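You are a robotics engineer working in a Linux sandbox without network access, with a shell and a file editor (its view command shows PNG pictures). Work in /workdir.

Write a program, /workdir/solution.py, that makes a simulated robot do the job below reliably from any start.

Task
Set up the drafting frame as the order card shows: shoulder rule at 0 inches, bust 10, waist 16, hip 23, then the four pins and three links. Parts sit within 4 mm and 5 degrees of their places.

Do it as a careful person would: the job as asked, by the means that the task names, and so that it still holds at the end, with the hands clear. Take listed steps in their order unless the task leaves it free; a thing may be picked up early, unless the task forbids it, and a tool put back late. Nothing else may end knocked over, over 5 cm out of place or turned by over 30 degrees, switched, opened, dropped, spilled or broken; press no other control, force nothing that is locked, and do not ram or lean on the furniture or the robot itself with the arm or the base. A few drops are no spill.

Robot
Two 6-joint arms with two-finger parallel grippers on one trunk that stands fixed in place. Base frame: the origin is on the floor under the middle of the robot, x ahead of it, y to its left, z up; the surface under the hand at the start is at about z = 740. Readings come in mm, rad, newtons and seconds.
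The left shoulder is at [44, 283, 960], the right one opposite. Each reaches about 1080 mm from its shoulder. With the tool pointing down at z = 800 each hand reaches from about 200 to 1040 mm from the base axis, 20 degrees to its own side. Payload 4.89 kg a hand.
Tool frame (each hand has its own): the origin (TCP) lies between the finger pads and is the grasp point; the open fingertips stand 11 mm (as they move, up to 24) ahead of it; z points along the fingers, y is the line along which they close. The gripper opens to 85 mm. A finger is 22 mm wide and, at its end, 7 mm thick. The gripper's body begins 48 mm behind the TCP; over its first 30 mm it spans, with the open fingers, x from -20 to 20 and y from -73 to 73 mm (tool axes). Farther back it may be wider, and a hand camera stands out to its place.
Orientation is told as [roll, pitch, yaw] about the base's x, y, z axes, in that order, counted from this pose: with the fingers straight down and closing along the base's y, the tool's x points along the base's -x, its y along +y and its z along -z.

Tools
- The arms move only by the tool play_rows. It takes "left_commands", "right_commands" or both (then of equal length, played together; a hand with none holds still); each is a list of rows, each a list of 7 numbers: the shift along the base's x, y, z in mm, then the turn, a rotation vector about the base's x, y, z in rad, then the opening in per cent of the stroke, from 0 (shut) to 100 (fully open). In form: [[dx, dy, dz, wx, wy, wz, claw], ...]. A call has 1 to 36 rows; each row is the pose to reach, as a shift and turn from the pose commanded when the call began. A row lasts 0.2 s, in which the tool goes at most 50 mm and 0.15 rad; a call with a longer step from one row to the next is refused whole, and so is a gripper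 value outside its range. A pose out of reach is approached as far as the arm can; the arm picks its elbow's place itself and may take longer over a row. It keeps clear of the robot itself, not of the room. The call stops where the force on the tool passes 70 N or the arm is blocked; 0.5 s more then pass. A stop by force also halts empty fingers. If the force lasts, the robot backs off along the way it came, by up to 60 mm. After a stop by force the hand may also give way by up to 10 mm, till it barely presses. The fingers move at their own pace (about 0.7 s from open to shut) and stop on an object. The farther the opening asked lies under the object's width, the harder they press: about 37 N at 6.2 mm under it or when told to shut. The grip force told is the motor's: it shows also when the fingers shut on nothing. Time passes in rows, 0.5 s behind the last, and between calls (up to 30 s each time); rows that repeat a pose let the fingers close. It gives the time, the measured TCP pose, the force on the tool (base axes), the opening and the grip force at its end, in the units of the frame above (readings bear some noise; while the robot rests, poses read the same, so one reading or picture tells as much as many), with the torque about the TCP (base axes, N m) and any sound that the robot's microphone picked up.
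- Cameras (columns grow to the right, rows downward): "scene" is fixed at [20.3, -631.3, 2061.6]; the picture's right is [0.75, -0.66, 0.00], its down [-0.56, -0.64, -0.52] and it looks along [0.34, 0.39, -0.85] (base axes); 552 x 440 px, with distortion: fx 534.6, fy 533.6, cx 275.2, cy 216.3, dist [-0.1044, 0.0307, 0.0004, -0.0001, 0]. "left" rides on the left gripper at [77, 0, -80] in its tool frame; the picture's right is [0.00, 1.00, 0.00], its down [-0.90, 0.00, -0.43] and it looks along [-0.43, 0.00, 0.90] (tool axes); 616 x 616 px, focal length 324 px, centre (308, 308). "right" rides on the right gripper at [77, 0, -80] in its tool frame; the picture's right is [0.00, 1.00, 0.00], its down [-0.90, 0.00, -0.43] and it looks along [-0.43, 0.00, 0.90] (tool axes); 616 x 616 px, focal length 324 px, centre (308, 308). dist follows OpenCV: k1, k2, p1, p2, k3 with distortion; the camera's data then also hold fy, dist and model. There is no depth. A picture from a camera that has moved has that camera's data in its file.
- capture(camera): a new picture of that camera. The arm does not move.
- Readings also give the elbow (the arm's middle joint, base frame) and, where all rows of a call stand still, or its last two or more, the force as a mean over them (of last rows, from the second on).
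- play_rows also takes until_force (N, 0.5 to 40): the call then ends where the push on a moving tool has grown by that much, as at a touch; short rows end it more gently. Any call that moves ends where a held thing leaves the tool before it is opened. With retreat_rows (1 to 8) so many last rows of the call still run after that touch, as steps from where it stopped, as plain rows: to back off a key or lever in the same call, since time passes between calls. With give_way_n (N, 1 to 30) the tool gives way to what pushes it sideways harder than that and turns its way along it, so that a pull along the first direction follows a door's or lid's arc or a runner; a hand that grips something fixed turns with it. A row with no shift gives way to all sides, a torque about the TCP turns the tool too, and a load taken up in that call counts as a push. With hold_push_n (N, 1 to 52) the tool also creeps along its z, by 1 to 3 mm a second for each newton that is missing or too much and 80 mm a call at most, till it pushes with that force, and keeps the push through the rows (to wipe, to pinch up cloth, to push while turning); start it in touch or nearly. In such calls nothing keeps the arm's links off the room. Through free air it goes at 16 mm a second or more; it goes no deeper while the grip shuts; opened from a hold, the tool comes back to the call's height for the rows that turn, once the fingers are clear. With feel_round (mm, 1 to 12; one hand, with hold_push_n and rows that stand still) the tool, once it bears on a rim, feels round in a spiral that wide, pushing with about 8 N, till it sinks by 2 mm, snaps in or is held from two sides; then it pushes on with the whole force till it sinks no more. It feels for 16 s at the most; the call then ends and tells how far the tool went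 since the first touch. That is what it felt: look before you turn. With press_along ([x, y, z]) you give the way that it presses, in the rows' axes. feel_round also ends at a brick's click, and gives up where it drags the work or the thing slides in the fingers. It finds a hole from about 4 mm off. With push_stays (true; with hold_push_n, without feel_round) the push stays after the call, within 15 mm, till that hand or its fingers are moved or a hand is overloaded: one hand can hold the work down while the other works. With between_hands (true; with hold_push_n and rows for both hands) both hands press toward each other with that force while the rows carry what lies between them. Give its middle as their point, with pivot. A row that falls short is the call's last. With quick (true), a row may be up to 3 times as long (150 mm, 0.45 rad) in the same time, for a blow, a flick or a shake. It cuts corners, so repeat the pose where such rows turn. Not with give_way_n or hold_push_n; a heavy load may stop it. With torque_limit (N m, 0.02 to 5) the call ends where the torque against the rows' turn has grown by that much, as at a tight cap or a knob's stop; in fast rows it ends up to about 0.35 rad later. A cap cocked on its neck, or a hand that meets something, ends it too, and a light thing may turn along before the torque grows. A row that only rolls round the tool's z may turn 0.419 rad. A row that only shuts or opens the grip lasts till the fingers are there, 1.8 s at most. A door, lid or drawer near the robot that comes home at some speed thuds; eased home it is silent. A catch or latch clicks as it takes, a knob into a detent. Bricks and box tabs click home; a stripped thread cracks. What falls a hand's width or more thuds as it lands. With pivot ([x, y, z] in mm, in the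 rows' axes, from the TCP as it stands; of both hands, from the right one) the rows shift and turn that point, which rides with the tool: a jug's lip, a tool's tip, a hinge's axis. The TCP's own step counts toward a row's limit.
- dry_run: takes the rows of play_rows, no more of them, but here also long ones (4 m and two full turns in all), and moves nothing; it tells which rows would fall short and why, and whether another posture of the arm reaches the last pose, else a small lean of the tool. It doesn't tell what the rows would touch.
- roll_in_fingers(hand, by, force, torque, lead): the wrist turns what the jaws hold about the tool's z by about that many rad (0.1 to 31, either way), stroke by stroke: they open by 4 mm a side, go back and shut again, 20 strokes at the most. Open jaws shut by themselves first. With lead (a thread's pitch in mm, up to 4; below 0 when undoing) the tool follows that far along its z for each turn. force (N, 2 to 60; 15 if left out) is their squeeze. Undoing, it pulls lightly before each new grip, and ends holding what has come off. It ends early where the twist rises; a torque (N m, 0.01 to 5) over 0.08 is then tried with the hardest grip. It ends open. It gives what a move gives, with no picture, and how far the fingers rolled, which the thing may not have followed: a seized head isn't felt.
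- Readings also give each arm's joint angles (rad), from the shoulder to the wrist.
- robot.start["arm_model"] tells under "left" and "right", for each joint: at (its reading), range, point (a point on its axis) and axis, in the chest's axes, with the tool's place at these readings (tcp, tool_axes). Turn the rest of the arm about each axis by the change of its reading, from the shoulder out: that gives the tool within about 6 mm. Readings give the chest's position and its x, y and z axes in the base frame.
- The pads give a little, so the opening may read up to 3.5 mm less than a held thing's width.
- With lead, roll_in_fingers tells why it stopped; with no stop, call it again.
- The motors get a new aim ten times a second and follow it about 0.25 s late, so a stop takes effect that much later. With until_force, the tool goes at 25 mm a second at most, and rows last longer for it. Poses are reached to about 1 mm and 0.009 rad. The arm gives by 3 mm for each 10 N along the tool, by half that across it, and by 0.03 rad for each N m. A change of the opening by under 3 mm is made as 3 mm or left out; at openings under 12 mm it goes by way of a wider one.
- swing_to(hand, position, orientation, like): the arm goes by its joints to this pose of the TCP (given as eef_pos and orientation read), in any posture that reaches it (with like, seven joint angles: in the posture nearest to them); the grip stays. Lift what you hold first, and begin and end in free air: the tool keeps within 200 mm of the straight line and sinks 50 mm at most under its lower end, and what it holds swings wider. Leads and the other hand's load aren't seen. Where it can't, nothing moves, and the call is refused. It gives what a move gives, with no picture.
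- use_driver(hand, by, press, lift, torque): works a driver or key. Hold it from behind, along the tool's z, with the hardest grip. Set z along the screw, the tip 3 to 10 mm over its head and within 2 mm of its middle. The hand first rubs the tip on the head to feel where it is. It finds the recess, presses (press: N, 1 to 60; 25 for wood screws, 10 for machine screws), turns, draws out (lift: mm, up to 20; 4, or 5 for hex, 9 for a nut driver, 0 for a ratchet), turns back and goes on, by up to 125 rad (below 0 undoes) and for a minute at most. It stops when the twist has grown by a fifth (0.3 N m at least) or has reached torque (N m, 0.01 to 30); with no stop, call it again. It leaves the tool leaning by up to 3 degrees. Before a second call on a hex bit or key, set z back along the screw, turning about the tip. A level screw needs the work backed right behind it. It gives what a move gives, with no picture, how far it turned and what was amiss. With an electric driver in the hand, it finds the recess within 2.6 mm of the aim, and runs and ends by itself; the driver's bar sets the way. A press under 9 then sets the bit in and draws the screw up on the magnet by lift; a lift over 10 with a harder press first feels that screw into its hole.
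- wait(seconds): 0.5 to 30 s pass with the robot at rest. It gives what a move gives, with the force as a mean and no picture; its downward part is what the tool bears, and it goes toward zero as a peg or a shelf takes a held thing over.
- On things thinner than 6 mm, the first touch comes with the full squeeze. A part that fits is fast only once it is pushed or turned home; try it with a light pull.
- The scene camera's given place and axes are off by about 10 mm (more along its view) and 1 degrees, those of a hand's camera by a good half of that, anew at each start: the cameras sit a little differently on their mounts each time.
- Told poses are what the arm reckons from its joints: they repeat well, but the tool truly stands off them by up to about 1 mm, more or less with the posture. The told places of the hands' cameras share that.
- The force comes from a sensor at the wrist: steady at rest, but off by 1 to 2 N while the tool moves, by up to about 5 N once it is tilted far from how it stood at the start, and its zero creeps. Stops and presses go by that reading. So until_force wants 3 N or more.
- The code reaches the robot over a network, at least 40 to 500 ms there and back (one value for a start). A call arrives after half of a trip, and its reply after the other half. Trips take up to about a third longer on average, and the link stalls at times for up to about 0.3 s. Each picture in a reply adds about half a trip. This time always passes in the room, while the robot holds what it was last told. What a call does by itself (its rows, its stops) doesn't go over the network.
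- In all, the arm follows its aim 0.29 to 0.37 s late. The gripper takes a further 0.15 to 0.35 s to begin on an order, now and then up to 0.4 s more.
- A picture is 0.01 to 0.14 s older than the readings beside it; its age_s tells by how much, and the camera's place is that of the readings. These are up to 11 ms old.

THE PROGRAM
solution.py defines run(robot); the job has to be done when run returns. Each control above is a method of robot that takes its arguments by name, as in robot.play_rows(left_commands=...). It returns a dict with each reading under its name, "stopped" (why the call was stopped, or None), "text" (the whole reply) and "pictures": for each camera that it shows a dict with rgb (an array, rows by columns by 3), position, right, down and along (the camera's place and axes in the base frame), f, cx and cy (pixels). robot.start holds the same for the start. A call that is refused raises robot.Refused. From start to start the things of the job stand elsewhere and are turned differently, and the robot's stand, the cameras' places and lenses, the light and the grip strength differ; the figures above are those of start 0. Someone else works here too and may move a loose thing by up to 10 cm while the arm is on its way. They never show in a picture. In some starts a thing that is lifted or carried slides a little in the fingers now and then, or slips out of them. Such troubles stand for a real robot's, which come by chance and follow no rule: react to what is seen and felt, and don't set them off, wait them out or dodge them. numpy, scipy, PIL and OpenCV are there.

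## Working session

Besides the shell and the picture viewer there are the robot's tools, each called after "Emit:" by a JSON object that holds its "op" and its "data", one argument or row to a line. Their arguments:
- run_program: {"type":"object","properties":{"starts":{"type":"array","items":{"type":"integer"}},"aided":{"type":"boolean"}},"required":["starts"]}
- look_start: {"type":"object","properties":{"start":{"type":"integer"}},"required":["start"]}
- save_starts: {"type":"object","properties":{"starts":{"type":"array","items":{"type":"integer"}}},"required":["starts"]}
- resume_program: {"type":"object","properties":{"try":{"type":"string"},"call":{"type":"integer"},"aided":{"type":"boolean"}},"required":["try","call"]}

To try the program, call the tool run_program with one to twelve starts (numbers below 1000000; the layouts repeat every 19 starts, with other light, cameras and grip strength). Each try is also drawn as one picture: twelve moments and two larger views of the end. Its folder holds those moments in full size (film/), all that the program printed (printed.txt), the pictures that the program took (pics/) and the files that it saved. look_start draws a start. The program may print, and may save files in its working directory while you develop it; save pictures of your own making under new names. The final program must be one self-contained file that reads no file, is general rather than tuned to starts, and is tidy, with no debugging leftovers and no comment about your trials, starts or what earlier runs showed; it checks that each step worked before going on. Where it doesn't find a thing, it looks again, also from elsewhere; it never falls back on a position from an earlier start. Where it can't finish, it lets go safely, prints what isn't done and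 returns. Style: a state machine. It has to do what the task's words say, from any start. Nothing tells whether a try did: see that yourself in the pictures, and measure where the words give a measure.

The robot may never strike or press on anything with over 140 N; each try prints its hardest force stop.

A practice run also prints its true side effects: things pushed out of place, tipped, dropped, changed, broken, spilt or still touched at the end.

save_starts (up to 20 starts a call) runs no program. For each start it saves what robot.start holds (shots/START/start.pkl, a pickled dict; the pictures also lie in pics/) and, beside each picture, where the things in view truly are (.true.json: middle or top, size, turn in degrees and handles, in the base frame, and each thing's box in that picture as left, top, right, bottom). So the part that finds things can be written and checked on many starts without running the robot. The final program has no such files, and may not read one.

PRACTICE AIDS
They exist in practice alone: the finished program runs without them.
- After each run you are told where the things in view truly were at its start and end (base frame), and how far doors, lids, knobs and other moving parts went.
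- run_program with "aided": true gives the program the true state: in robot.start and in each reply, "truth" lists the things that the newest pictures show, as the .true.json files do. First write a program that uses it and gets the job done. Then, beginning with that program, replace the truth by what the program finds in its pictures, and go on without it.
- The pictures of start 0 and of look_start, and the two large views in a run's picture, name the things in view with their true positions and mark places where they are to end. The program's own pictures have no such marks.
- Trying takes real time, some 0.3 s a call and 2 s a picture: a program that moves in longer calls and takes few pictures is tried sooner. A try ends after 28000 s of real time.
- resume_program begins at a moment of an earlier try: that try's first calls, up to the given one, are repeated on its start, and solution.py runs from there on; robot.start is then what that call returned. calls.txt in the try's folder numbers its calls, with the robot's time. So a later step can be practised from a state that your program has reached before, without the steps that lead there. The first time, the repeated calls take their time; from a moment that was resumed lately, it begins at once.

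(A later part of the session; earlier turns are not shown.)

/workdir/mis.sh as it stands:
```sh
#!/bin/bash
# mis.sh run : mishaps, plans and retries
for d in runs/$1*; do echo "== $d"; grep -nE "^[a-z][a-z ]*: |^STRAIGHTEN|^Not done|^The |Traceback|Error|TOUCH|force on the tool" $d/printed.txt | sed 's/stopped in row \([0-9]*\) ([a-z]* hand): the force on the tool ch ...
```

Emit:
{"op": "run_program", "data": {
  "starts": [2,3,4,5,6,7,8,10],
  "aided": true
}}

```text
start 2: the program ran to its end; ended at 617 s after 400 calls; force stops 1, the hardest at 70 N; side effects: none; picture: runs/009_start2/film.png
truly, at the start (base frame, mm): drafting board middle [611.0, 59.0, 754.0], turned -87.0 degrees; white shoulder rule middle [618.0, 502.0, 757.0], turned -90.0 degrees; width pin middle [410.0, -461.0, 748.0], turned -91.0 degrees; yellow bust rule middle [618.0, 626.0, 757.0], turned -90.0 degrees; width pin middle [554.0, -510.0, 761.0], turned -4.0 degrees; green waist rule middle [618.0, 440.0, 757.0], turned -90.0 degrees; width pin middle [624.0, -511.0, 761.0], turned -105.0 degrees; blue hip rule middle [618.0, 564.0, 757.0], turned -90.0 degrees; width pin middle [666.0, -465.0, 768.0], turned 91.0 degrees; long link middle [603.0, -320.0, 760.0], turned 1.0 degrees; short link middle [604.0, -370.0, 760.0], turned 1.0 degrees; medium link middle [605.0, -420.0, 760.0], turned 1.0 degrees; link board middle [605.0, -398.0, 748.0], turned -89.0 degrees
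truly, at the end (base frame, mm): drafting board middle [611.0, 59.0, 754.0], turned -87.0 degrees; white shoulder rule middle [605.0, 351.0, 759.0], turned -87.0 degrees; width pin middle [698.0, -52.0, 776.0], turned -124.0 degrees; yellow bust rule middle [616.0, 97.0, 759.0], turned -87.0 degrees; width pin middle [680.0, 355.0, 776.0], turned 132.0 degrees; green waist rule middle [623.0, -55.0, 759.0], turned -87.0 degrees; width pin middle [742.0, 102.0, 776.0], turned 16.0 degrees; blue hip rule middle [631.0, -233.0, 759.0], turned -87.0 degrees; width pin middle [782.0, -226.0, 776.0], turned 38.0 degrees; long link middle [711.0, 229.0, 778.0], turned -76.0 degrees; short link middle [720.0, 24.0, 787.0], turned 74.0 degrees; medium link middle [740.0, -139.0, 778.0], turned -64.0 degrees; rule board middle [618.0, 533.0, 746.0], turned -90.0 degrees; link board middle [602.0, -399.0, 748.0], turned -88.0 degrees
tilt 0
    skew bust 0.5
    refit waist rule [622.9 -54.9 759.2] r[-0.   0.   2.4] far end:14/1.00 hole:70/1.00 side:129/0.90 TRUE [623.0, -55.0, 759.0] turn -87.0 tilt 0
    skew waist 0.5
CHOOSE  t=596
INSPECT  t=596
   [view 124 right]
   [view 125 right]
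    refit waist rule [622.7 -55.2 759.3] r[0.  0.1 2.4] far end:28/1.00 hole:151/0.99 side:227/0.95 TRUE [623.0, -55.0, 759.0] turn -87.0 tilt 0
    skew waist 0.7
    refit waist rule [622.7 -55.2 759.5] r[0.1 0.2 2.4] far end:28/1.00 hole:151/0.99 side:227/0.96 TRUE [623.0, -55.0, 759.0] turn -87.0 tilt 0
    misfit [0.64 0.85] [-0.4 -0.2  0.2] r[0.1 0.2 0.1]
    refit hip rule [ 630.4 -232.2  759.5] r[-0.1  0.   2.4] far end:7/0.71 hole:154/1.00 side:144/0.99 TRUE [631.0, -233.0, 759.0] turn -87.0 tilt 0
    skew hip 0.2
    refit hip rule [ 630.4 -232.2  759.6] r[-0.7  0.1  2.4] far end:7/0.71 hole:154/1.00 side:144/0.99 TRUE [631.0, -233.0, 759.0] turn -87.0 tilt 0
    misfit [0.61 0.61] [-0.5  0.1  0.3] r[-0.7  0.1 -0.1]
    refit medium link [ 740.  -139.5  777.6] r[ -0.4   0.2 -64.2] far end:22/0.82 near end:7/0.43 side:211/0.62 TRUE [740.0, -139.0, 778.0] turn -64.0 tilt 0
    misfit [ 0.13 -1.81] [ 0.7 -0.1 -2.1] r[-0.4  0.2 -0. ]
    refit short link [719.8  24.5 787.1] r[  -0.6   -0.2 -106.1] far end:41/0.78 near end:16/0.94 side:176/0.69 TRUE [720.0, 24.0, 787.0] turn 74.0 tilt 0
    misfit [ 0.36 -1.3 ] [ 0.8  0.1 -1.6] r[-0.6 -0.2 -0.2]
   [view 126 left]
   [view 127 left]
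    refit shoulder rule [604.5 351.1 758.4] r[0.  0.1 2.7] far end:28/1.00 hole:154/0.99 side:130/0.99 TRUE [605.0, 351.0, 759.0] turn -87.0 tilt 0
    skew shoulder 0.3
    refit shoulder rule [604.6 351.  758.6] r[0.3 0.2 2.8] far end:28/1.00 hole:154/1.00 side:130/0.99 TRUE [605.0, 351.0, 759.0] turn -87.0 tilt 0
    misfit [0.43 0.85] [ 0.  -0.1  0.2] r[0.3 0.2 0.1]
    refit bust rule [615.7  96.8 758.4] r[-0.   0.1  2.5] far end:21/1.00 hole:154/1.00 side:127/0.98 TRUE [616.0, 97.0, 759.0] turn -87.0 tilt 0
    skew bust 0.7
    refit bust rule [615.7  96.9 758.5] r[-0.3  0.2  2.4] far end:21/1.00 hole:154/1.00 side:127/0.98 TRUE [616.0, 97.0, 759.0] turn -87.0 tilt 0
    misfit [0.47 0.77] [-0.4  0.   0.1] r[-0.3  0.2 -0. ]
    refit long link [710.9 228.4 777.4] r[  0.   -0.  -76.1] near end:27/1.00 side:336/0.71 TRUE [711.0, 229.0, 778.0] turn -76.0 tilt 0
    misfit [ 0.48 -1.43] [ 0.1  0.5 -1.5] r[ 0. -0.  0.]
CHOOSE  t=612
FINISH  t=612
The drafting frame is set up.
real 614.907711982727 cpu 54.683781534

start 3: the program ran to its end; ended at 636 s after 422 calls; force stops 0; side effects: none; picture: runs/009_start3/film.png
truly, at the start (base frame, mm): drafting board middle [707.0, 0.0, 754.0], turned -89.0 degrees; white shoulder rule middle [723.0, 452.0, 757.0], turned -89.0 degrees; width pin middle [577.0, -591.0, 748.0], turned 1.0 degrees; yellow bust rule middle [698.0, 597.0, 757.0], turned 84.0 degrees; width pin middle [640.0, -521.0, 768.0], turned 90.0 degrees; green waist rule middle [725.0, 390.0, 757.0], turned -89.0 degrees; width pin middle [733.0, -591.0, 761.0], turned 12.0 degrees; blue hip rule middle [722.0, 514.0, 757.0], turned -89.0 degrees; width pin middle [814.0, -587.0, 748.0], turned -179.0 degrees; long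 link middle [700.0, -375.0, 760.0], turned 0.0 degrees; short link middle [700.0, -425.0, 760.0], turned 0.0 degrees; medium link middle [700.0, -475.0, 760.0], turned 0.0 degrees; link board middle [700.0, -453.0, 748.0], turned -90.0 degrees; rule board middle [723.0, 483.0, 746.0], turned -89.0 degrees
truly, at the end (base frame, mm): drafting board middle [707.0, 0.0, 754.0], turned -89.0 degrees; white shoulder rule middle [709.0, 292.0, 759.0], turned -89.0 degrees; yellow bust rule middle [714.0, 38.0, 759.0], turned -89.0 degrees; width pin middle [839.0, 41.0, 776.0], turned 136.0 degrees; green waist rule middle [717.0, -114.0, 759.0], turned -89.0 degrees; width pin middle [784.0, 294.0, 776.0], turned 89.0 degrees; blue hip rule middle [721.0, -291.0, 759.0], turned -89.0 degrees; long link middle [812.0, 167.0, 778.0], turned 102.0 degrees; short link middle [816.0, -36.0, 787.0], turned 73.0 degrees; medium link middle [831.0, -200.0, 778.0], turned -66.0 degrees
rule [ 716.8 -113.5  759.3] r[0.  0.2 1.1] far end:28/1.00 hole:154/0.96 side:227/0.96 TRUE [717.0, -114.0, 759.0] turn -89.0 tilt 0
    skew waist 0.1
    refit waist rule [ 716.9 -113.5  759.8] r[0.1 0.5 1.1] far end:28/1.00 hole:154/0.94 side:228/0.96 TRUE [717.0, -114.0, 759.0] turn -89.0 tilt 0
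    misfit [0.14 1.9 ] [ 0.1 -0.   0.5] r[0.1 0.5 0. ]
    refit hip rule [ 720.6 -290.4  760.1] r[-0.   0.   1.4] far end:6/0.67 hole:154/0.98 side:149/0.97 TRUE [721.0, -291.0, 759.0] turn -89.0 tilt 0
    skew hip 1.7
    refit hip rule [ 720.6 -290.2  760.3] r[-0.6  0.3  1.2] far end:5/0.80 hole:154/0.99 side:149/0.98 TRUE [721.0, -291.0, 759.0] turn -89.0 tilt 0
    misfit [0.93 1.85] [0.5 0.2 1. ] r[-0.6  0.3 -0.2]
    refit medium link [ 831.1 -199.8  778. ] r[ -0.5   0.1 -65.6] far end:26/1.00 near end:9/0.22 side:210/0.62 TRUE [831.0, -200.0, 778.0] turn -66.0 tilt 180
    misfit [ 0.37 -1.54] [ 0.2 -0.3 -1.7] r[-0.5  0.1 -0. ]
   [view 140 right]
    refit medium link [ 830.7 -198.9  778.9] r[ -0.6  -0.2 -65.7] far end:31/0.97 near end:10/0.10 side:338/0.59 TRUE [831.0, -200.0, 778.0] turn -66.0 tilt 180
    misfit [ 0.57 -0.64] [-0.7 -0.4 -0.9] r[-0.6 -0.2 -0.1]
    refit short link [815.8 -34.6 786.3] r[   0.2   -0.1 -107.3] far end:36/0.75 near end:18/0.89 side:165/0.63 TRUE [816.0, -36.0, 787.0] turn 73.0 tilt 0
    misfit [ 0.13 -2.32] [-0.5  0.  -2.4] r[ 0.2 -0.1  0.1]
   [view 141 left]
   [view 142 left]
    refit shoulder rule [709.6 291.5 758.6] r[-0.   0.2  0.8] far end:28/1.00 hole:154/0.99 side:124/0.99 TRUE [709.0, 292.0, 759.0] turn -89.0 tilt 0
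    skew shoulder 0.3
    refit shoulder rule [709.7 291.5 758.7] r[-0.1  0.3  0.9] far end:28/1.00 hole:154/0.97 side:123/0.99 TRUE [709.0, 292.0, 759.0] turn -89.0 tilt 0
    misfit [0.31 0.06] [ 0.3  0.1 -0.7] r[-0.1  0.3 -0. ]
    refit bust rule [713.2  37.9 759.4] r[-0.   0.   1.1] far end:17/1.00 hole:154/0.90 side:125/0.94 TRUE [714.0, 38.0, 759.0] turn -89.0 tilt 0
    skew bust 0.6
    refit bust rule [713.2  38.  759.4] r[-0.3  0.1  1. ] far end:17/1.00 hole:154/0.93 side:125/0.95 TRUE [714.0, 38.0, 759.0] turn -89.0 tilt 0
    misfit [0.57 0.16] [-0.5  0.1 -0.1] r[-0.3  0.1 -0.1]
    refit long link [812.1 166.7 777.3] r[ -0.3  -0.2 -77.9] near end:31/0.97 side:331/0.70 TRUE [812.0, 167.0, 778.0] turn 102.0 tilt 0
    misfit [ 0.96 -2.25] [-0.2  0.4 -2.6] r[-0.3 -0.2 -0.2]
CHOOSE  t=632
FINISH  t=632
Not done: the medium link may not be seated
real 641.3472664356232 cpu 50.664426269

start 4: the program ran to its end; ended at 450 s after 258 calls; force stops 0; side effects: none; picture: runs/009_start4/film.png
truly, at the start (base frame, mm): drafting board middle [672.0, -38.0, 754.0], turned -89.0 degrees; white shoulder rule middle [681.0, 400.0, 757.0], turned -89.0 degrees; width pin middle [503.0, -557.0, 768.0], turned 88.0 degrees; yellow bust rule middle [678.0, 524.0, 757.0], turned -89.0 degrees; width pin middle [517.0, -605.0, 761.0], turned -145.0 degrees; green waist rule middle [682.0, 338.0, 757.0], turned -89.0 degrees; width pin middle [604.0, -611.0, 761.0], turned 89.0 degrees; blue hip rule middle [680.0, 462.0, 757.0], turned -89.0 degrees; width pin middle [813.0, -605.0, 761.0], turned -154.0 degrees; long link middle [629.0, -416.0, 760.0], turned -2.0 degrees; short link middle [627.0, -466.0, 760.0], turned -2.0 degrees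; medium link middle [625.0, -516.0, 760.0], turned -2.0 degrees; link board middle [626.0, -494.0, 748.0], turned -92.0 degrees
truly, at the end (base frame, mm): drafting board middle [672.0, -38.0, 754.0], turned -89.0 degrees; white shoulder rule middle [678.0, 253.0, 759.0], turned -90.0 degrees; yellow bust rule middle [679.0, 0.0, 759.0], turned -89.0 degrees; width pin middle [833.0, -328.0, 776.0], turned -55.0 degrees; green waist rule middle [680.0, -153.0, 759.0], turned -90.0 degrees; blue hip rule middle [682.0, -330.0, 759.0], turned -89.0 degrees; long link middle [779.0, 127.0, 778.0], turned 102.0 degrees; short link middle [780.0, -76.0, 787.0], turned 72.0 degrees; medium link middle [794.0, -240.0, 778.0], turned -66.0 degrees; link board middle [626.0, -494.0, 748.0], turned -92.0 degrees; rule board middle [680.0, 431.0, 746.0], turned -89.0 degrees
 [view 92 right]
    refit waist rule [ 681.4 -153.   760.2] r[0.  0.1 0.4] far end:28/1.00 hole:154/0.98 side:214/0.93 TRUE [680.0, -153.0, 759.0] turn -90.0 tilt 0
    skew waist 0.4
    refit waist rule [ 681.4 -153.   760.4] r[0.1 0.2 0.4] far end:28/1.00 hole:154/0.98 side:214/0.94 TRUE [680.0, -153.0, 759.0] turn -90.0 tilt 0
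    misfit [0.06 1.36] [0.1 0.  0.7] r[ 0.1  0.2 -0. ]
    refit hip rule [ 682.7 -330.3  760.5] r[-0.1  0.   0.7] far end:9/0.78 hole:154/0.99 side:132/0.95 TRUE [682.0, -330.0, 759.0] turn -89.0 tilt 0
    skew hip 1.0
    refit hip rule [ 682.8 -330.1  760.6] r[-0.6  0.2  0.6] far end:9/0.78 hole:154/0.99 side:131/0.95 TRUE [682.0, -330.0, 759.0] turn -89.0 tilt 0
    misfit [0.23 1.53] [-0.   0.   0.9] r[-0.6  0.2 -0.1]
    refit medium link [ 795.  -240.3  779.3] r[ -0.4  -0.1 -66.2] far end:22/0.86 near end:7/0.00 side:203/0.51 TRUE [794.0, -240.0, 778.0] turn -66.0 tilt 0
    misfit [ 0.19 -0.59] [-0.2  0.1 -0.8] r[-0.4 -0.1 -0.1]
   [view 93 right]
    refit medium link [ 795.  -240.3  779.3] r[ -0.5  -0.1 -66.3] far end:22/0.82 near end:7/0.00 side:320/0.52 TRUE [794.0, -240.0, 778.0] turn -66.0 tilt 0
    misfit [ 0.22 -0.67] [-0.1  0.1 -0.9] r[-0.5 -0.1 -0.1]
    refit short link [781.5 -75.9 787.9] r[  -0.1   -0.2 -107.9] far end:44/0.80 side:155/0.56 TRUE [780.0, -76.0, 787.0] turn 72.0 tilt 0
    misfit [ 0.67 -1.03] [-0.1  0.6 -1.3] r[-0.1 -0.2 -0. ]
   [view 94 right]
   [view 95 right]
    refit shoulder rule [678.4 252.8 760.2] r[0.  0.  0.4] far end:28/1.00 hole:150/0.97 side:121/0.98 TRUE [678.0, 253.0, 759.0] turn -90.0 tilt 0
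    skew shoulder 0.9
    refit shoulder rule [678.4 252.5 760.7] r[0.1 0.3 0.6] far end:28/1.00 hole:150/0.98 side:121/0.99 TRUE [678.0, 253.0, 759.0] turn -90.0 tilt 0
    misfit [1.43 1.74] [ 0.5 -0.5  1. ] r[0.1 0.3 0.3]
    refit bust rule [679.6  -0.3 760.4] r[-0.  -0.1  0.6] far end:14/0.93 hole:126/1.00 side:83/0.96 TRUE [679.0, 0.0, 759.0] turn -89.0 tilt 0
    skew bust 0.5
    refit bust rule [679.6  -0.3 760.3] r[-0.8 -0.1  0.6] far end:14/0.93 hole:126/1.00 side:83/0.96 TRUE [679.0, 0.0, 759.0] turn -89.0 tilt 0
    misfit [0.55 0.49] [-0.5 -0.1  0.7] r[-0.8 -0.1  0. ]
    refit long link [779.7 126.3 778.5] r[ -0.1   0.2 -78.1] near end:33/0.94 side:322/0.57 TRUE [779.0, 127.0, 778.0] turn 102.0 tilt 0
    misfit [ 0.3  -1.29] [ 1.   0.3 -1.7] r[-0.1  0.2  0. ]
CHOOSE  t=444
FINISH  t=444
Not done: the medium link may not be seated
real 400.76609992980957 cpu 23.20979345

start 5: the program ran to its end; ended at 489 s after 284 calls; force stops 0; side effects: none; picture: runs/009_start5/film.png
truly, at the start (base frame, mm): drafting board middle [713.0, -39.0, 754.0], turned -90.0 degrees; white shoulder rule middle [718.0, 402.0, 757.0], turned -90.0 degrees; width pin middle [588.0, -562.0, 768.0], turned 91.0 degrees; yellow bust rule middle [718.0, 526.0, 757.0], turned -90.0 degrees; width pin middle [666.0, -610.0, 761.0], turned 7.0 degrees; green waist rule middle [718.0, 340.0, 757.0], turned -90.0 degrees; width pin middle [722.0, -608.0, 761.0], turned 31.0 degrees; blue hip rule middle [718.0, 464.0, 757.0], turned -90.0 degrees; width pin middle [800.0, -611.0, 761.0], turned -75.0 degrees; long link middle [705.0, -414.0, 760.0], turned 1.0 degrees; short link middle [706.0, -464.0, 760.0], turned 1.0 degrees; medium link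 middle [707.0, -514.0, 760.0], turned 1.0 degrees; link board middle [707.0, -492.0, 748.0], turned -89.0 degrees; rule board middle [718.0, 433.0, 746.0], turned -90.0 degrees
truly, at the end (base frame, mm): drafting board middle [713.0, -39.0, 754.0], turned -90.0 degrees; white shoulder rule middle [719.0, 252.0, 759.0], turned -90.0 degrees; yellow bust rule middle [721.0, -2.0, 759.0], turned -90.0 degrees; green waist rule middle [721.0, -154.0, 759.0], turned -89.0 degrees; blue hip rule middle [723.0, -332.0, 759.0], turned -90.0 degrees; long link middle [820.0, 126.0, 778.0], turned -79.0 degrees; short link middle [821.0, -77.0, 787.0], turned 72.0 degrees; medium link middle [835.0, -243.0, 778.0], turned -67.0 degrees; link board middle [707.0, -492.0, 748.0], turned -89.0 degrees
 0.8] far end:28/1.00 hole:151/0.99 side:222/0.94 TRUE [721.0, -154.0, 759.0] turn -89.0 tilt 0
    misfit [1.61 0.78] [-0.7 -0.5  0.7] r[-0.2  0.   0.4]
    refit hip rule [ 723.5 -332.6  759.4] r[-0.  -0.1  0.5] far end:4/0.50 hole:154/0.99 side:129/0.95 TRUE [723.0, -332.0, 759.0] turn -90.0 tilt 0
    skew hip 1.6
    refit hip rule [ 723.5 -332.6  759.5] r[-0.3 -0.   0.4] far end:5/0.40 hole:154/0.99 side:129/0.95 TRUE [723.0, -332.0, 759.0] turn -90.0 tilt 0
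    misfit [0.91 0.96] [-0.1 -0.5  1. ] r[-0.3 -0.   0.2]
    refit medium link [ 834.8 -243.3  782.1] r[ -0.2   1.9 -65.9] far end:29/1.00 near end:8/0.62 side:232/0.64 TRUE [835.0, -243.0, 778.0] turn -67.0 tilt 0
    misfit [1.79 6.33] [ 0.6 -1.1  3.1] r[-0.2  1.9  0.4]
   [view 102 right]
    refit medium link [ 835.  -242.7  781.2] r[  0.1   1.  -66. ] far end:31/0.90 near end:10/0.20 side:353/0.61 TRUE [835.0, -243.0, 778.0] turn -67.0 tilt 0
    misfit [1.17 3.95] [ 0.  -0.6  2.2] r[0.1 1.  0.3]
    refit short link [820.5 -77.4 788. ] r[  -0.4   -0.2 -108. ] far end:41/0.78 near end:18/1.00 side:175/0.62 TRUE [821.0, -77.0, 787.0] turn 72.0 tilt 0
    misfit [0.8  0.26] [ 0.7 -0.6 -0. ] r[-0.4 -0.2 -0.2]
   [view 103 right]
   [view 104 right]
    refit shoulder rule [718.  251.9 758.3] r[-0.  -0.1  0.2] far end:28/1.00 hole:148/1.00 side:131/1.00 TRUE [719.0, 252.0, 759.0] turn -90.0 tilt 0
    skew shoulder 1.3
    refit shoulder rule [718.  252.  758.1] r[-0.3 -0.2  0.1] far end:28/1.00 hole:148/0.99 side:131/1.00 TRUE [719.0, 252.0, 759.0] turn -90.0 tilt 0
    misfit [ 0.47 -0.77] [ 0.3  0.1 -0.4] r[-0.3 -0.2 -0.1]
    refit bust rule [720.8  -2.1 759.2] r[ 0.  -0.   0.7] far end:15/0.93 hole:121/0.94 side:126/0.98 TRUE [721.0, -2.0, 759.0] turn -90.0 tilt 0
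    skew bust 0.7
    refit bust rule [720.8  -2.1 759.4] r[0.5 0.2 0.6] far end:14/1.00 hole:121/0.93 side:82/0.99 TRUE [721.0, -2.0, 759.0] turn -90.0 tilt 0
    misfit [1.24 1.36] [ 0.6 -0.6  0.9] r[0.5 0.2 0.2]
    refit long link [818.6 124.6 780.9] r[  0.3  -0.7 -78.5] near end:34/0.97 side:328/0.73 TRUE [820.0, 126.0, 778.0] turn -79.0 tilt 0
    misfit [1.66 3.41] [ 1.1 -0.8  1.9] r[ 0.3 -0.7 -0.4]
   [view 105 right]
    refit long link [819.9 125.5 778.4] r[ -0.2  -0.  -78.2] near end:44/0.95 side:479/0.65 TRUE [820.0, 126.0, 778.0] turn -79.0 tilt 0
    misfit [ 0.95 -0.51] [ 0.4  0.6 -0.6] r[-0.2 -0.  -0.1]
CHOOSE  t=484
FINISH  t=484
Not done: the medium link may not be seated
real 438.3381989002228 cpu 25.886948281

start 6: the program ran to its end; ended at 429 s after 266 calls; force stops 0; side effects: none; picture: runs/009_start6/film.png
truly, at the start (base frame, mm): drafting board middle [708.0, -107.0, 754.0], turned -89.0 degrees; white shoulder rule middle [716.0, 346.0, 757.0], turned -92.0 degrees; width pin middle [580.0, -621.0, 768.0], turned 90.0 degrees; yellow bust rule middle [720.0, 470.0, 757.0], turned -92.0 degrees; width pin middle [640.0, -621.0, 768.0], turned 90.0 degrees; green waist rule middle [714.0, 284.0, 757.0], turned -92.0 degrees; width pin middle [724.0, -660.0, 761.0], turned -40.0 degrees; blue hip rule middle [718.0, 408.0, 757.0], turned -92.0 degrees; width pin middle [760.0, -621.0, 768.0], turned 90.0 degrees; long link middle [700.0, -475.0, 760.0], turned 0.0 degrees; short link middle [659.0, -526.0, 760.0], turned 179.0 degrees; medium link middle [700.0, -575.0, 760.0], turned 0.0 degrees; link board middle [700.0, -553.0, 748.0], turned -90.0 degrees
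truly, at the end (base frame, mm): drafting board middle [708.0, -107.0, 754.0], turned -89.0 degrees; white shoulder rule middle [713.0, 185.0, 759.0], turned -90.0 degrees; yellow bust rule middle [715.0, -69.0, 759.0], turned -89.0 degrees; width pin middle [870.0, -397.0, 776.0], turned 105.0 degrees; green waist rule middle [717.0, -221.0, 759.0], turned -89.0 degrees; blue hip rule middle [719.0, -399.0, 759.0], turned -89.0 degrees; long link middle [814.0, 59.0, 778.0], turned 102.0 degrees; short link middle [817.0, -144.0, 787.0], turned -108.0 degrees; medium link middle [831.0, -309.0, 778.0], turned -66.0 degrees; link board middle [700.0, -553.0, 748.0], turned -90.0 degrees
t waist rule [ 717.3 -221.1  761.2] r[0.  0.  0.4] far end:28/1.00 hole:154/0.97 side:223/0.92 TRUE [717.0, -221.0, 759.0] turn -89.0 tilt 0
    skew waist 0.1
    refit waist rule [ 717.4 -221.1  761.5] r[0.8 0.2 0.4] far end:28/1.00 hole:154/0.98 side:223/0.94 TRUE [717.0, -221.0, 759.0] turn -89.0 tilt 0
    misfit [0.85 1.54] [0.8 0.1 1. ] r[ 0.8  0.2 -0.1]
    refit hip rule [ 718.5 -398.3  761.4] r[-0.  -0.1  0.5] far end:6/0.33 hole:154/0.99 side:143/0.98 TRUE [719.0, -399.0, 759.0] turn -89.0 tilt 0
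    skew hip 0.8
    refit hip rule [ 718.6 -398.3  761.4] r[-0.8  0.   0.4] far end:5/0.40 hole:154/0.99 side:142/0.99 TRUE [719.0, -399.0, 759.0] turn -89.0 tilt 0
    misfit [0.89 1.02] [0.6 0.3 0.9] r[-0.8  0.  -0.2]
    refit medium link [ 830.9 -308.4  779.7] r[ -1.2  -0.3 -66.4] far end:25/1.00 near end:6/0.17 side:213/0.60 TRUE [831.0, -309.0, 778.0] turn -66.0 tilt 0
    misfit [ 0.99 -0.74] [-0.   0.8 -1.3] r[-1.2 -0.3 -0.1]
   [view 96 right]
    refit medium link [ 830.8 -308.4  779.9] r[ -1.1  -0.3 -66.4] far end:31/1.00 near end:6/0.17 side:336/0.54 TRUE [831.0, -309.0, 778.0] turn -66.0 tilt 0
    misfit [ 0.95 -0.6 ] [-0.1  0.8 -1.1] r[-1.1 -0.3 -0.2]
    refit short link [ 816.9 -143.6  788.7] r[  -0.1   -0.3 -107.9] far end:44/0.77 near end:11/0.82 side:170/0.63 TRUE [817.0, -144.0, 787.0] turn -108.0 tilt 0
    misfit [ 0.62 -0.89] [-0.5  0.6 -1.3] r[-0.1 -0.3 -0. ]
   [view 97 right]
   [view 98 right]
    refit shoulder rule [713.1 184.7 760.9] r[0.  0.  0.3] far end:28/1.00 hole:154/1.00 side:129/0.98 TRUE [713.0, 185.0, 759.0] turn -90.0 tilt 0
    skew shoulder 0.7
    refit shoulder rule [713.1 184.6 761.2] r[0.2 0.2 0.4] far end:28/1.00 hole:154/1.00 side:129/0.99 TRUE [713.0, 185.0, 759.0] turn -90.0 tilt 0
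    misfit [0.56 1.15] [-0.3 -0.2  0.7] r[0.2 0.2 0.1]
    refit bust rule [714.7 -68.3 761.4] r[-0.  -0.1  0.6] far end:17/1.00 hole:141/1.00 side:108/0.97 TRUE [715.0, -69.0, 759.0] turn -89.0 tilt 0
    skew bust 0.6
    refit bust rule [714.7 -68.3 761.5] r[-0.6  0.   0.5] far end:17/1.00 hole:142/1.00 side:107/0.98 TRUE [715.0, -69.0, 759.0] turn -89.0 tilt 0
    misfit [0.73 1.05] [-0.7  0.1  1. ] r[-0.6  0.  -0.1]
    refit long link [814.4  58.4 779.7] r[ -0.2   0.1 -78.1] near end:36/1.00 side:329/0.61 TRUE [814.0, 59.0, 778.0] turn 102.0 tilt 0
    misfit [ 0.56 -1.16] [ 0.5 -0.3 -1.3] r[-0.2  0.1  0.1]
CHOOSE  t=424
FINISH  t=424
Not done: the medium link may not be seated
real 396.0970206260681 cpu 30.494173594

start 7: the program ran to its end; ended at 531 s after 313 calls; force stops 0; side effects: none; picture: runs/009_start7/film.png
truly, at the start (base frame, mm): drafting board middle [652.0, 54.0, 754.0], turned -89.0 degrees; white shoulder rule middle [668.0, 502.0, 757.0], turned -90.0 degrees; width pin middle [556.0, -547.0, 748.0], turned 180.0 degrees; yellow bust rule middle [668.0, 626.0, 757.0], turned -90.0 degrees; width pin middle [593.0, -511.0, 761.0], turned 135.0 degrees; green waist rule middle [713.0, 422.0, 757.0], turned -89.0 degrees; width pin middle [650.0, -471.0, 768.0], turned 90.0 degrees; blue hip rule middle [668.0, 564.0, 757.0], turned -90.0 degrees; width pin middle [695.0, -508.0, 761.0], turned 21.0 degrees; long link middle [650.0, -325.0, 760.0], turned 0.0 degrees; short link middle [650.0, -375.0, 760.0], turned 0.0 degrees; medium link middle [650.0, -425.0, 760.0], turned 0.0 degrees; link board middle [650.0, -403.0, 748.0], turned -90.0 degrees
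truly, at the end (base frame, mm): drafting board middle [652.0, 54.0, 754.0], turned -89.0 degrees; white shoulder rule middle [654.0, 346.0, 759.0], turned -89.0 degrees; yellow bust rule middle [659.0, 92.0, 759.0], turned -89.0 degrees; width pin middle [784.0, 93.0, 776.0], turned -104.0 degrees; green waist rule middle [661.0, -60.0, 759.0], turned -89.0 degrees; width pin middle [729.0, 347.0, 776.0], turned 149.0 degrees; blue hip rule middle [665.0, -238.0, 759.0], turned -89.0 degrees; long link middle [757.0, 220.0, 778.0], turned -78.0 degrees; short link middle [761.0, 19.0, 787.0], turned 73.0 degrees; medium link middle [777.0, -148.0, 778.0], turned -66.0 degrees; rule board middle [668.0, 533.0, 746.0], turned -90.0 degrees; link board middle [650.0, -403.0, 748.0], turned -90.0 degrees
waist rule [661.6 -60.7 760.1] r[-0.   0.   1.2] far end:28/1.00 hole:151/0.98 side:211/0.93 TRUE [661.0, -60.0, 759.0] turn -89.0 tilt 0
    skew waist 0.2
    refit waist rule [661.6 -60.7 760.3] r[-0.5  0.1  1.2] far end:28/1.00 hole:151/0.97 side:211/0.93 TRUE [661.0, -60.0, 759.0] turn -89.0 tilt 0
    misfit [0.53 1.04] [-0.2 -0.2  0.7] r[-0.5  0.1  0.1]
    refit hip rule [ 665.1 -238.6  760.1] r[-0. -0.  1.] far end:8/0.75 hole:148/0.99 side:117/0.98 TRUE [665.0, -238.0, 759.0] turn -89.0 tilt 0
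    skew hip 0.7
    refit hip rule [ 665.1 -238.5  760.2] r[-0.5  0.1  0.9] far end:8/0.75 hole:148/0.99 side:117/0.99 TRUE [665.0, -238.0, 759.0] turn -89.0 tilt 0
    misfit [0.25 0.92] [-0.2  0.   0.6] r[-0.5  0.1 -0.1]
    refit medium link [ 777.1 -148.   779. ] r[ -0.2   0.2 -65.9] far end:20/0.95 near end:6/0.00 side:233/0.61 TRUE [777.0, -148.0, 778.0] turn -66.0 tilt 0
    misfit [ 0.66 -0.65] [ 0.6  0.4 -1.1] r[-0.2  0.2 -0.2]
   [view 110 right]
    refit medium link [ 777.  -147.9  778.8] r[ -0.2   0.1 -65.9] far end:20/0.95 near end:6/0.00 side:352/0.56 TRUE [777.0, -148.0, 778.0] turn -66.0 tilt 0
    misfit [ 0.66 -1.09] [ 0.5  0.4 -1.2] r[-0.2  0.1 -0.2]
    refit short link [760.7  18.9 788.4] r[  -0.4    0.  -107.3] far end:44/0.80 near end:21/0.81 side:171/0.69 TRUE [761.0, 19.0, 787.0] turn 73.0 tilt 0
    misfit [ 0.33 -0.62] [-1.6 -0.2 -0.7] r[-0.4  0.   0. ]
   [view 111 left]
   [view 112 left]
    refit shoulder rule [654.5 345.5 758.8] r[-0.   0.1  1. ] far end:28/1.00 hole:154/1.00 side:146/0.98 TRUE [654.0, 346.0, 759.0] turn -89.0 tilt 0
    skew shoulder 0.4
    refit shoulder rule [654.5 345.5 758.8] r[-0.2  0.1  1.1] far end:28/1.00 hole:154/1.00 side:146/0.98 TRUE [654.0, 346.0, 759.0] turn -89.0 tilt 0
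    misfit [ 0.62 -0.42] [-0.2 -0.2 -0.7] r[-0.2  0.1  0.1]
    refit bust rule [659.3  91.9 759.5] r[-0.  0.  1.] far end:22/1.00 hole:160/1.00 side:144/0.94 TRUE [659.0, 92.0, 759.0] turn -89.0 tilt 0
    skew bust 0.0
    refit bust rule [659.3  91.9 759.5] r[-0.7  0.   1. ] far end:21/1.00 hole:160/0.99 side:143/0.94 TRUE [659.0, 92.0, 759.0] turn -89.0 tilt 0
    misfit [0.24 0.  ] [ 0.1 -0.1 -0.1] r[-0.7  0.   0. ]
    refit long link [757.2 219.9 778.4] r[  0.2  -0.3 -77.7] near end:31/0.97 side:332/0.70 TRUE [757.0, 220.0, 778.0] turn -78.0 tilt 0
    misfit [ 0.11 -1.08] [ 0.6 -0.1 -1.7] r[ 0.2 -0.3 -0. ]
CHOOSE  t=526
FINISH  t=526
Not done: the medium link may not be seated
real 473.7993805408478 cpu 32.399287811

start 8: the program ran to its end; ended at 416 s after 283 calls; force stops 0; side effects: none; picture: runs/009_start8/film.png
truly, at the start (base frame, mm): drafting board middle [663.0, -50.0, 754.0], turned -87.0 degrees; white shoulder rule middle [668.0, 402.0, 757.0], turned -90.0 degrees; width pin middle [500.0, -653.0, 748.0], turned 0.0 degrees; yellow bust rule middle [668.0, 526.0, 757.0], turned -90.0 degrees; width pin middle [644.0, -611.0, 761.0], turned -147.0 degrees; green waist rule middle [668.0, 340.0, 757.0], turned -90.0 degrees; width pin middle [650.0, -571.0, 768.0], turned 90.0 degrees; blue hip rule middle [668.0, 464.0, 757.0], turned -90.0 degrees; width pin middle [710.0, -571.0, 768.0], turned 90.0 degrees; long link middle [650.0, -425.0, 760.0], turned 0.0 degrees; short link middle [650.0, -475.0, 760.0], turned 0.0 degrees; medium link middle [650.0, -525.0, 760.0], turned 0.0 degrees; link board middle [650.0, -503.0, 748.0], turned -90.0 degrees; order card middle [984.0, -19.0, 873.0], turned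 -92.0 degrees; rule board middle [668.0, 433.0, 746.0], turned -90.0 degrees
truly, at the end (base frame, mm): drafting board middle [663.0, -50.0, 754.0], turned -87.0 degrees; white shoulder rule middle [657.0, 241.0, 759.0], turned -88.0 degrees; yellow bust rule middle [669.0, -12.0, 759.0], turned -87.0 degrees; green waist rule middle [676.0, -164.0, 759.0], turned -87.0 degrees; blue hip rule middle [684.0, -341.0, 759.0], turned -87.0 degrees; long link middle [763.0, 119.0, 778.0], turned 104.0 degrees; short link middle [773.0, -84.0, 787.0], turned 74.0 degrees; medium link middle [793.0, -247.0, 778.0], turned -64.0 degrees; link board middle [650.0, -503.0, 748.0], turned -90.0 degrees; rule board middle [668.0, 433.0, 746.0], turned -90.0 degrees
 -163.7  759.9] r[-0.   0.   2.7] far end:28/1.00 hole:153/0.97 side:221/0.95 TRUE [676.0, -164.0, 759.0] turn -87.0 tilt 0
    skew waist 0.2
    refit waist rule [ 675.8 -163.8  760.1] r[-1.   0.1  2.7] far end:28/1.00 hole:153/0.97 side:221/0.95 TRUE [676.0, -164.0, 759.0] turn -87.0 tilt 0
    misfit [0.44 0.48] [-0.4 -0.   0.2] r[-1.   0.1 -0. ]
    refit hip rule [ 684.4 -341.2  759.9] r[-0.   0.1  3. ] far end:8/0.75 hole:154/0.99 side:135/0.94 TRUE [684.0, -341.0, 759.0] turn -87.0 tilt 0
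    skew hip 0.9
    refit hip rule [ 684.4 -341.1  760. ] r[-0.2  0.2  2.9] far end:8/0.75 hole:154/0.99 side:134/0.96 TRUE [684.0, -341.0, 759.0] turn -87.0 tilt 0
    misfit [0.25 0.65] [-0.2 -0.1  0.2] r[-0.2  0.2 -0. ]
    refit medium link [ 793.4 -247.   779.3] r[ -0.1   0.6 -63.9] far end:18/1.00 near end:7/0.00 side:206/0.60 TRUE [793.0, -247.0, 778.0] turn -64.0 tilt 0
    misfit [ 0.28 -0.08] [ 0.3  0.1 -1. ] r[-0.1  0.6  0.1]
   [view 101 right]
    refit medium link [ 793.  -246.3  779.9] r[ -0.4  -0.2 -63.9] far end:24/0.88 near end:7/0.00 side:331/0.60 TRUE [793.0, -247.0, 778.0] turn -64.0 tilt 0
    misfit [ 0.26 -0.15] [-0.5  0.  -0.4] r[-0.4 -0.2  0.1]
    refit short link [772.7 -83.5 788.6] r[  -0.5    0.1 -105.7] far end:41/0.78 near end:16/0.94 side:175/0.68 TRUE [773.0, -84.0, 787.0] turn 74.0 tilt 0
    misfit [ 0.16 -0.59] [ 0.5  0.1 -0.8] r[-0.5  0.1  0.1]
   [view 102 right]
   [view 103 right]
    refit shoulder rule [657.1 241.7 760. ] r[-0.  -0.   2.4] far end:28/1.00 hole:154/0.99 side:134/1.00 TRUE [657.0, 241.0, 759.0] turn -88.0 tilt 0
    skew shoulder 0.8
    refit shoulder rule [657.1 241.7 760. ] r[-0.1 -0.   2.4] far end:28/1.00 hole:154/0.99 side:134/1.00 TRUE [657.0, 241.0, 759.0] turn -88.0 tilt 0
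    misfit [0.19 0.08] [-0.   0.1  0.1] r[-0.1 -0.  -0.1]
    refit bust rule [669.2 -11.9 760. ] r[-0.  -0.1  2.6] far end:14/1.00 hole:126/1.00 side:97/0.96 TRUE [669.0, -12.0, 759.0] turn -87.0 tilt 0
    skew bust 0.5
    refit bust rule [669.2 -12.  759.7] r[-0.4 -0.3  2.7] far end:14/1.00 hole:126/1.00 side:97/0.95 TRUE [669.0, -12.0, 759.0] turn -87.0 tilt 0
    misfit [ 0.43 -0.63] [ 0.1 -0.2 -0.1] r[-0.4 -0.3  0.1]
    refit long link [763.2 119.6 779.5] r[  0.5  -0.3 -76.2] near end:34/0.97 side:331/0.56 TRUE [763.0, 119.0, 778.0] turn 104.0 tilt 0
    misfit [ 0.63 -0.24] [-0.2  0.1 -0.8] r[ 0.5 -0.3 -0.2]
CHOOSE  t=411
FINISH  t=411
Not done: the medium link may not be seated
real 397.77699065208435 cpu 31.207612343

start 10: the program ran to its end; ended at 640 s after 330 calls; force stops 0; side effects: none; picture: runs/009_start10/film.png
truly, at the start (base frame, mm): drafting board middle [670.0, 17.0, 754.0], turned -90.0 degrees; white shoulder rule middle [668.0, 452.0, 757.0], turned -90.0 degrees; width pin middle [463.0, -495.0, 748.0], turned 84.0 degrees; yellow bust rule middle [668.0, 576.0, 757.0], turned -90.0 degrees; width pin middle [621.0, -595.0, 748.0], turned -179.0 degrees; green waist rule middle [668.0, 390.0, 757.0], turned -90.0 degrees; width pin middle [679.0, -515.0, 768.0], turned 87.0 degrees; blue hip rule middle [668.0, 514.0, 757.0], turned -90.0 degrees; width pin middle [739.0, -518.0, 768.0], turned 87.0 degrees; long link middle [687.0, -369.0, 760.0], turned -3.0 degrees; short link middle [684.0, -419.0, 760.0], turned -3.0 degrees; medium link middle [682.0, -469.0, 760.0], turned -3.0 degrees; rule board middle [668.0, 483.0, 746.0], turned -90.0 degrees; link board middle [683.0, -447.0, 748.0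], turned -93.0 degrees
truly, at the end (base frame, mm): drafting board middle [670.0, 17.0, 754.0], turned -90.0 degrees; white shoulder rule middle [678.0, 309.0, 759.0], turned -90.0 degrees; yellow bust rule middle [677.0, 54.0, 759.0], turned -90.0 degrees; green waist rule middle [677.0, -97.0, 759.0], turned -90.0 degrees; width pin middle [753.0, 310.0, 776.0], turned 149.0 degrees; blue hip rule middle [677.0, -274.0, 759.0], turned -90.0 degrees; width pin middle [803.0, 54.0, 776.0], turned 128.0 degrees; long link middle [777.0, 182.0, 778.0], turned 101.0 degrees; short link middle [778.0, -21.0, 787.0], turned 72.0 degrees; medium link middle [790.0, -185.0, 778.0], turned -66.0 degrees; rule board middle [668.0, 483.0, 746.0], turned -90.0 degrees; link board middle [683.0, -446.0, 748.0], turned -93.0 degrees
5 right]
    refit waist rule [677.  -96.8 759.4] r[-0.   0.1  0.1] far end:28/1.00 hole:151/0.97 side:224/0.94 TRUE [677.0, -97.0, 759.0] turn -90.0 tilt 0
    skew waist 0.3
    refit waist rule [677.  -96.8 759.5] r[-0.2  0.1  0.1] far end:28/1.00 hole:153/0.97 side:224/0.94 TRUE [677.0, -97.0, 759.0] turn -90.0 tilt 0
    misfit [0.33 0.13] [-0.2  0.1 -0.1] r[-0.2  0.1 -0.1]
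    refit hip rule [ 677.2 -274.6  758.6] r[0.  0.1 0.3] far end:7/0.71 hole:154/0.92 side:143/0.97 TRUE [677.0, -274.0, 759.0] turn -90.0 tilt 0
    skew hip 0.8
    refit hip rule [ 677.2 -274.6  758.6] r[0.2 0.1 0.3] far end:8/0.62 hole:154/0.92 side:143/0.97 TRUE [677.0, -274.0, 759.0] turn -90.0 tilt 0
    misfit [ 0.5  -0.81] [-0.4 -0.1 -1. ] r[0.2 0.1 0.1]
    refit medium link [ 789.8 -184.4  779.7] r[  0.1   0.5 -66.3] far end:27/0.81 near end:10/0.20 side:222/0.59 TRUE [790.0, -185.0, 778.0] turn -66.0 tilt 0
    misfit [0.7  0.46] [-0.9 -0.1 -0.4] r[0.1 0.5 0.3]
   [view 116 right]
    refit medium link [ 789.9 -184.5  779.4] r[  0.3   0.5 -66.2] far end:34/0.88 near end:10/0.30 side:347/0.59 TRUE [790.0, -185.0, 778.0] turn -66.0 tilt 0
    misfit [0.74 0.11] [-0.8 -0.1 -0.7] r[0.3 0.5 0.4]
    refit short link [777.1 -20.5 788.3] r[  -0.2    0.1 -108.3] far end:41/0.78 near end:15/0.93 side:178/0.67 TRUE [778.0, -21.0, 787.0] turn 72.0 tilt 0
    misfit [ 0.61 -0.64] [-0.7 -0.3 -0.8] r[-0.2  0.1  0.2]
   [view 117 left]
   [view 118 left]
    refit shoulder rule [677.2 309.2 758.9] r[0.  0.1 0. ] far end:28/1.00 hole:154/1.00 side:124/1.00 TRUE [678.0, 309.0, 759.0] turn -90.0 tilt 0
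    skew shoulder 0.5
    refit shoulder rule [677.2 309.2 759. ] r[0.2 0.2 0.1] far end:28/1.00 hole:154/1.00 side:124/1.00 TRUE [678.0, 309.0, 759.0] turn -90.0 tilt 0
    misfit [0.09 0.32] [-0.  -0.  -0.3] r[0.2 0.2 0. ]
    refit bust rule [676.5  54.2 759. ] r[-0.   0.1 -0.3] far end:19/1.00 hole:154/1.00 side:126/0.97 TRUE [677.0, 54.0, 759.0] turn -90.0 tilt 0
    skew bust 1.3
    refit bust rule [676.6  54.3 759.1] r[-0.3  0.3 -0.4] far end:19/1.00 hole:154/1.00 side:126/0.98 TRUE [677.0, 54.0, 759.0] turn -90.0 tilt 0
    misfit [0.38 0.53] [-0.3  0.  -0.2] r[-0.3  0.3 -0.1]
    refit long link [777.  181.6 777.6] r[  0.6   0.1 -78.9] near end:29/0.93 side:341/0.69 TRUE [777.0, 182.0, 778.0] turn 101.0 tilt 0
    misfit [ 0.24 -2.05] [-0.3 -0.2 -2.2] r[ 0.6  0.1 -0. ]
CHOOSE  t=634
FINISH  t=634
Not done: the medium link may not be seated
real 602.3397152423859 cpu 42.670345479
```

```bash
cd /workdir && N=40 W=150 ./mis.sh 009
```

```text
== runs/009_start10
57: play n=12 {'until_force': 6} -> TOUCH12 t=100 tcp [608.3 309.5 778.5] err [-0.1 0.3 1.1] [-3. 0. 3.] F [-1.1 0.2 0. ] gap 32.0
148:hip rule: it is no longer where it was
269:bust pin: the part is not between the fingers
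271: play n=26 {'until_force': 5} -> TOUCH4 t=297 tcp [ 740.2 -517.3 799.2] err [ 0.3 0.5 93.3] [ 2. 5. -1.] F [-0.6 -0.9 2. ] gap 6.0
342: play n=6 {'until_force': 6} -> TOUCH6 t=364 tcp [ 641.7 -185.5 780.8] err [1.1 0.6 1.6] [ 6. 8. -1.] F [0.1 0. 1.1] gap 15.6
369: play n=10 {'until_force': 6} -> TOUCH10 t=394 tcp [ 714.9 -110.9 785.8] err [0.1 0.1 4.9] [ 3. 7. -7.] F [ 1.2 -0.5 0.7] gap 15.6
436: play n=8 {'until_force': 6} -> TOUCH8 t=456 tcp [ 692.2 -526.8 777.8] err [ 0.1 -0.3 5.4] [-1. 7. -0.] F [-0.1 -0.5 1.5] gap 15.6
669:Not done: the medium link may not be seated
== runs/009_start2
162: play n=11 {'until_force': 6} -> TOUCH11 t=152 tcp [ 562.5 -236. 778.9] err [-0.2 -0.4 1.6] [-2. -0. -2.] F [ 0.1 -0.2 0.4] gap 32.0
205:shoulder pin: stopped in row 12 (right hand): the held thing left the tool; the commanded pose is now the measured one
324: play n=6 {'until_force': 6} -> TOUCH6 t=286 tcp [ 590.6 -144.7 779.7] err [ 0.4 -0.5 0.9] [ 4. 5. -1.] F [-0.6 0.7 0.4] gap 16.1
351: play n=10 {'until_force': 6} -> TOUCH10 t=311 tcp [661.3 -67.3 786. ] err [ 0. -0.4 5.1] [1. 1. 1.] F [-0.9 1. 0.2] gap 16.1
452:hip pin: it could not be brought over its place
454: play n=18 -> stopped in row 1 (right hand): the force on the tool passed its limit at 70 N (the readings are from after the stop); the commanded 
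455: play n=26 {'until_force': 5} -> TOUCH1 t=390 tcp [ 711. -242.2 795.7] err [ 1. 0.5 100.5] [ 2. 9. -5.] F [-1.3 1.4 1.7] gap 16.1
519: play n=9 {'until_force': 6} -> TOUCH9 t=455 tcp [ 714.2 -212.1 784.6] err [-0.3 -0.3 4.2] [0. 3. 5.] F [2. 0.1 1.7] gap 15.6
557: play n=8 {'until_force': 6} -> TOUCH8 t=486 tcp [ 779.8 -225.5 789.9] err [-0.5 0. 2.5] [4. 4. 6.] F [-0.6 0.7 1.6] gap 16.1
767:The drafting frame is set up.
== runs/009_start3
63: play n=11 {'until_force': 6} -> TOUCH11 t=82 tcp [640.9 289.8 779.9] err [-0. 0.1 3.1] [-2. -8. -4.] F [-0.1 -0.4 0. ] gap 31.9
96: play n=13 {'until_force': 6} -> TOUCH13 t=112 tcp [644.4 36. 780.7] err [ 0.1 -0.5 2.2] [ 1. -3. 3.] F [0.3 0. 0.5] gap 31.9
304:waist pin: it is no longer where it was
344: play n=8 {'until_force': 6} -> TOUCH8 t=291 tcp [ 764.7 -538.2 777.9] err [-0.2 -0. 5.2] [ 3. -5. -2.] F [-0.4 3.6 0.6] gap 16.1
395:STRAIGHTEN t=321
415:hip pin: stopped in row 6 (right hand): the held thing left the tool; the commanded pose is now the measured one
475: play n=10 {'until_force': 6} -> TOUCH10 t=400 tcp [ 780. -306. 785.7] err [0.2 0.2 5.4] [ 1. 1. -5.] F [-1.5 3.8 1.4] gap 16.1
553:STRAIGHTEN t=438
637:medium link: stopped in row 14 (right hand): the held thing left the tool; the commanded pose is now the measured one
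669:medium link: stopped in row 4 (right hand): the held thing left the tool; the commanded pose is now the measured one
737:short link: stopped in row 5 (right hand): the held thing left the tool; the commanded pose is now the measured one
822:Not done: the medium link may not be seated
== runs/009_start4
69: play n=11 {'until_force': 6} -> TOUCH11 t=98 tcp [608.5 252.7 780.1] err [-0.3 0.2 2.8] [ 1. -8. 3.] F [ 0.3 -0.3 0.7] gap 32.1
541:Not done: the medium link may not be seated
== runs/009_start5
65: play n=11 {'until_force': 6} -> TOUCH11 t=95 tcp [650. 252.6 781.4] err [-0.1 0.6 2.2] [ 0. -4. 0.] F [-0.2 -0.2 1.5] gap 31.9
415:long link: it is no longer where it was
593:Not done: the medium link may not be seated
== runs/009_start6
95: play n=11 {'until_force': 6} -> TOUCH11 t=114 tcp [646.7 -69.9 779.9] err [-0.5 -0.2 1.9] [-1. -4. 1.] F [-0.7 0.1 -0.3] gap 32.0
134: play n=11 {'until_force': 6} -> TOUCH11 t=142 tcp [ 649. -222. 781.9] err [ 0.2 -0.2 3.3] [ 0. -6. -1.] F [-0.5 0.3 1. ] gap 32.0
201: play n=11 {'until_force': 6} -> TOUCH11 t=199 tcp [ 650.2 -399.9 780.7] err [ 0.2 -0.5 2.7] [-2. -4. 0.] F [-0.1 -0.2 0.2] gap 32.0
558:Not done: the medium link may not be seated
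== runs/009_start7
118:waist rule: stopped in row 23 (left hand): the held thing left the tool; the commanded pose is now the measured one
361: play n=8 {'until_force': 6} -> TOUCH8 t=333 tcp [ 609.9 -476. 778. ] err [ 0.5 -0.1 4.9] [ 1. 2. -4.] F [ 0. 3.6 -1. ] gap 15.5
486:medium link: it is no longer where it was
554:short link: stopped in row 5 (right hand): the held thing left the tool; the commanded pose is now the measured one
635:Not done: the medium link may not be seated
== runs/009_start8
363: play n=8 {'until_force': 6} -> TOUCH8 t=289 tcp [ 606.8 -580.1 778.4] err [-0.1 0.3 4.4] [-2. -2. -7.] F [ 1.9 0.9 -1.8] gap 15.7
586:Not done: the medium link may not be seated
```

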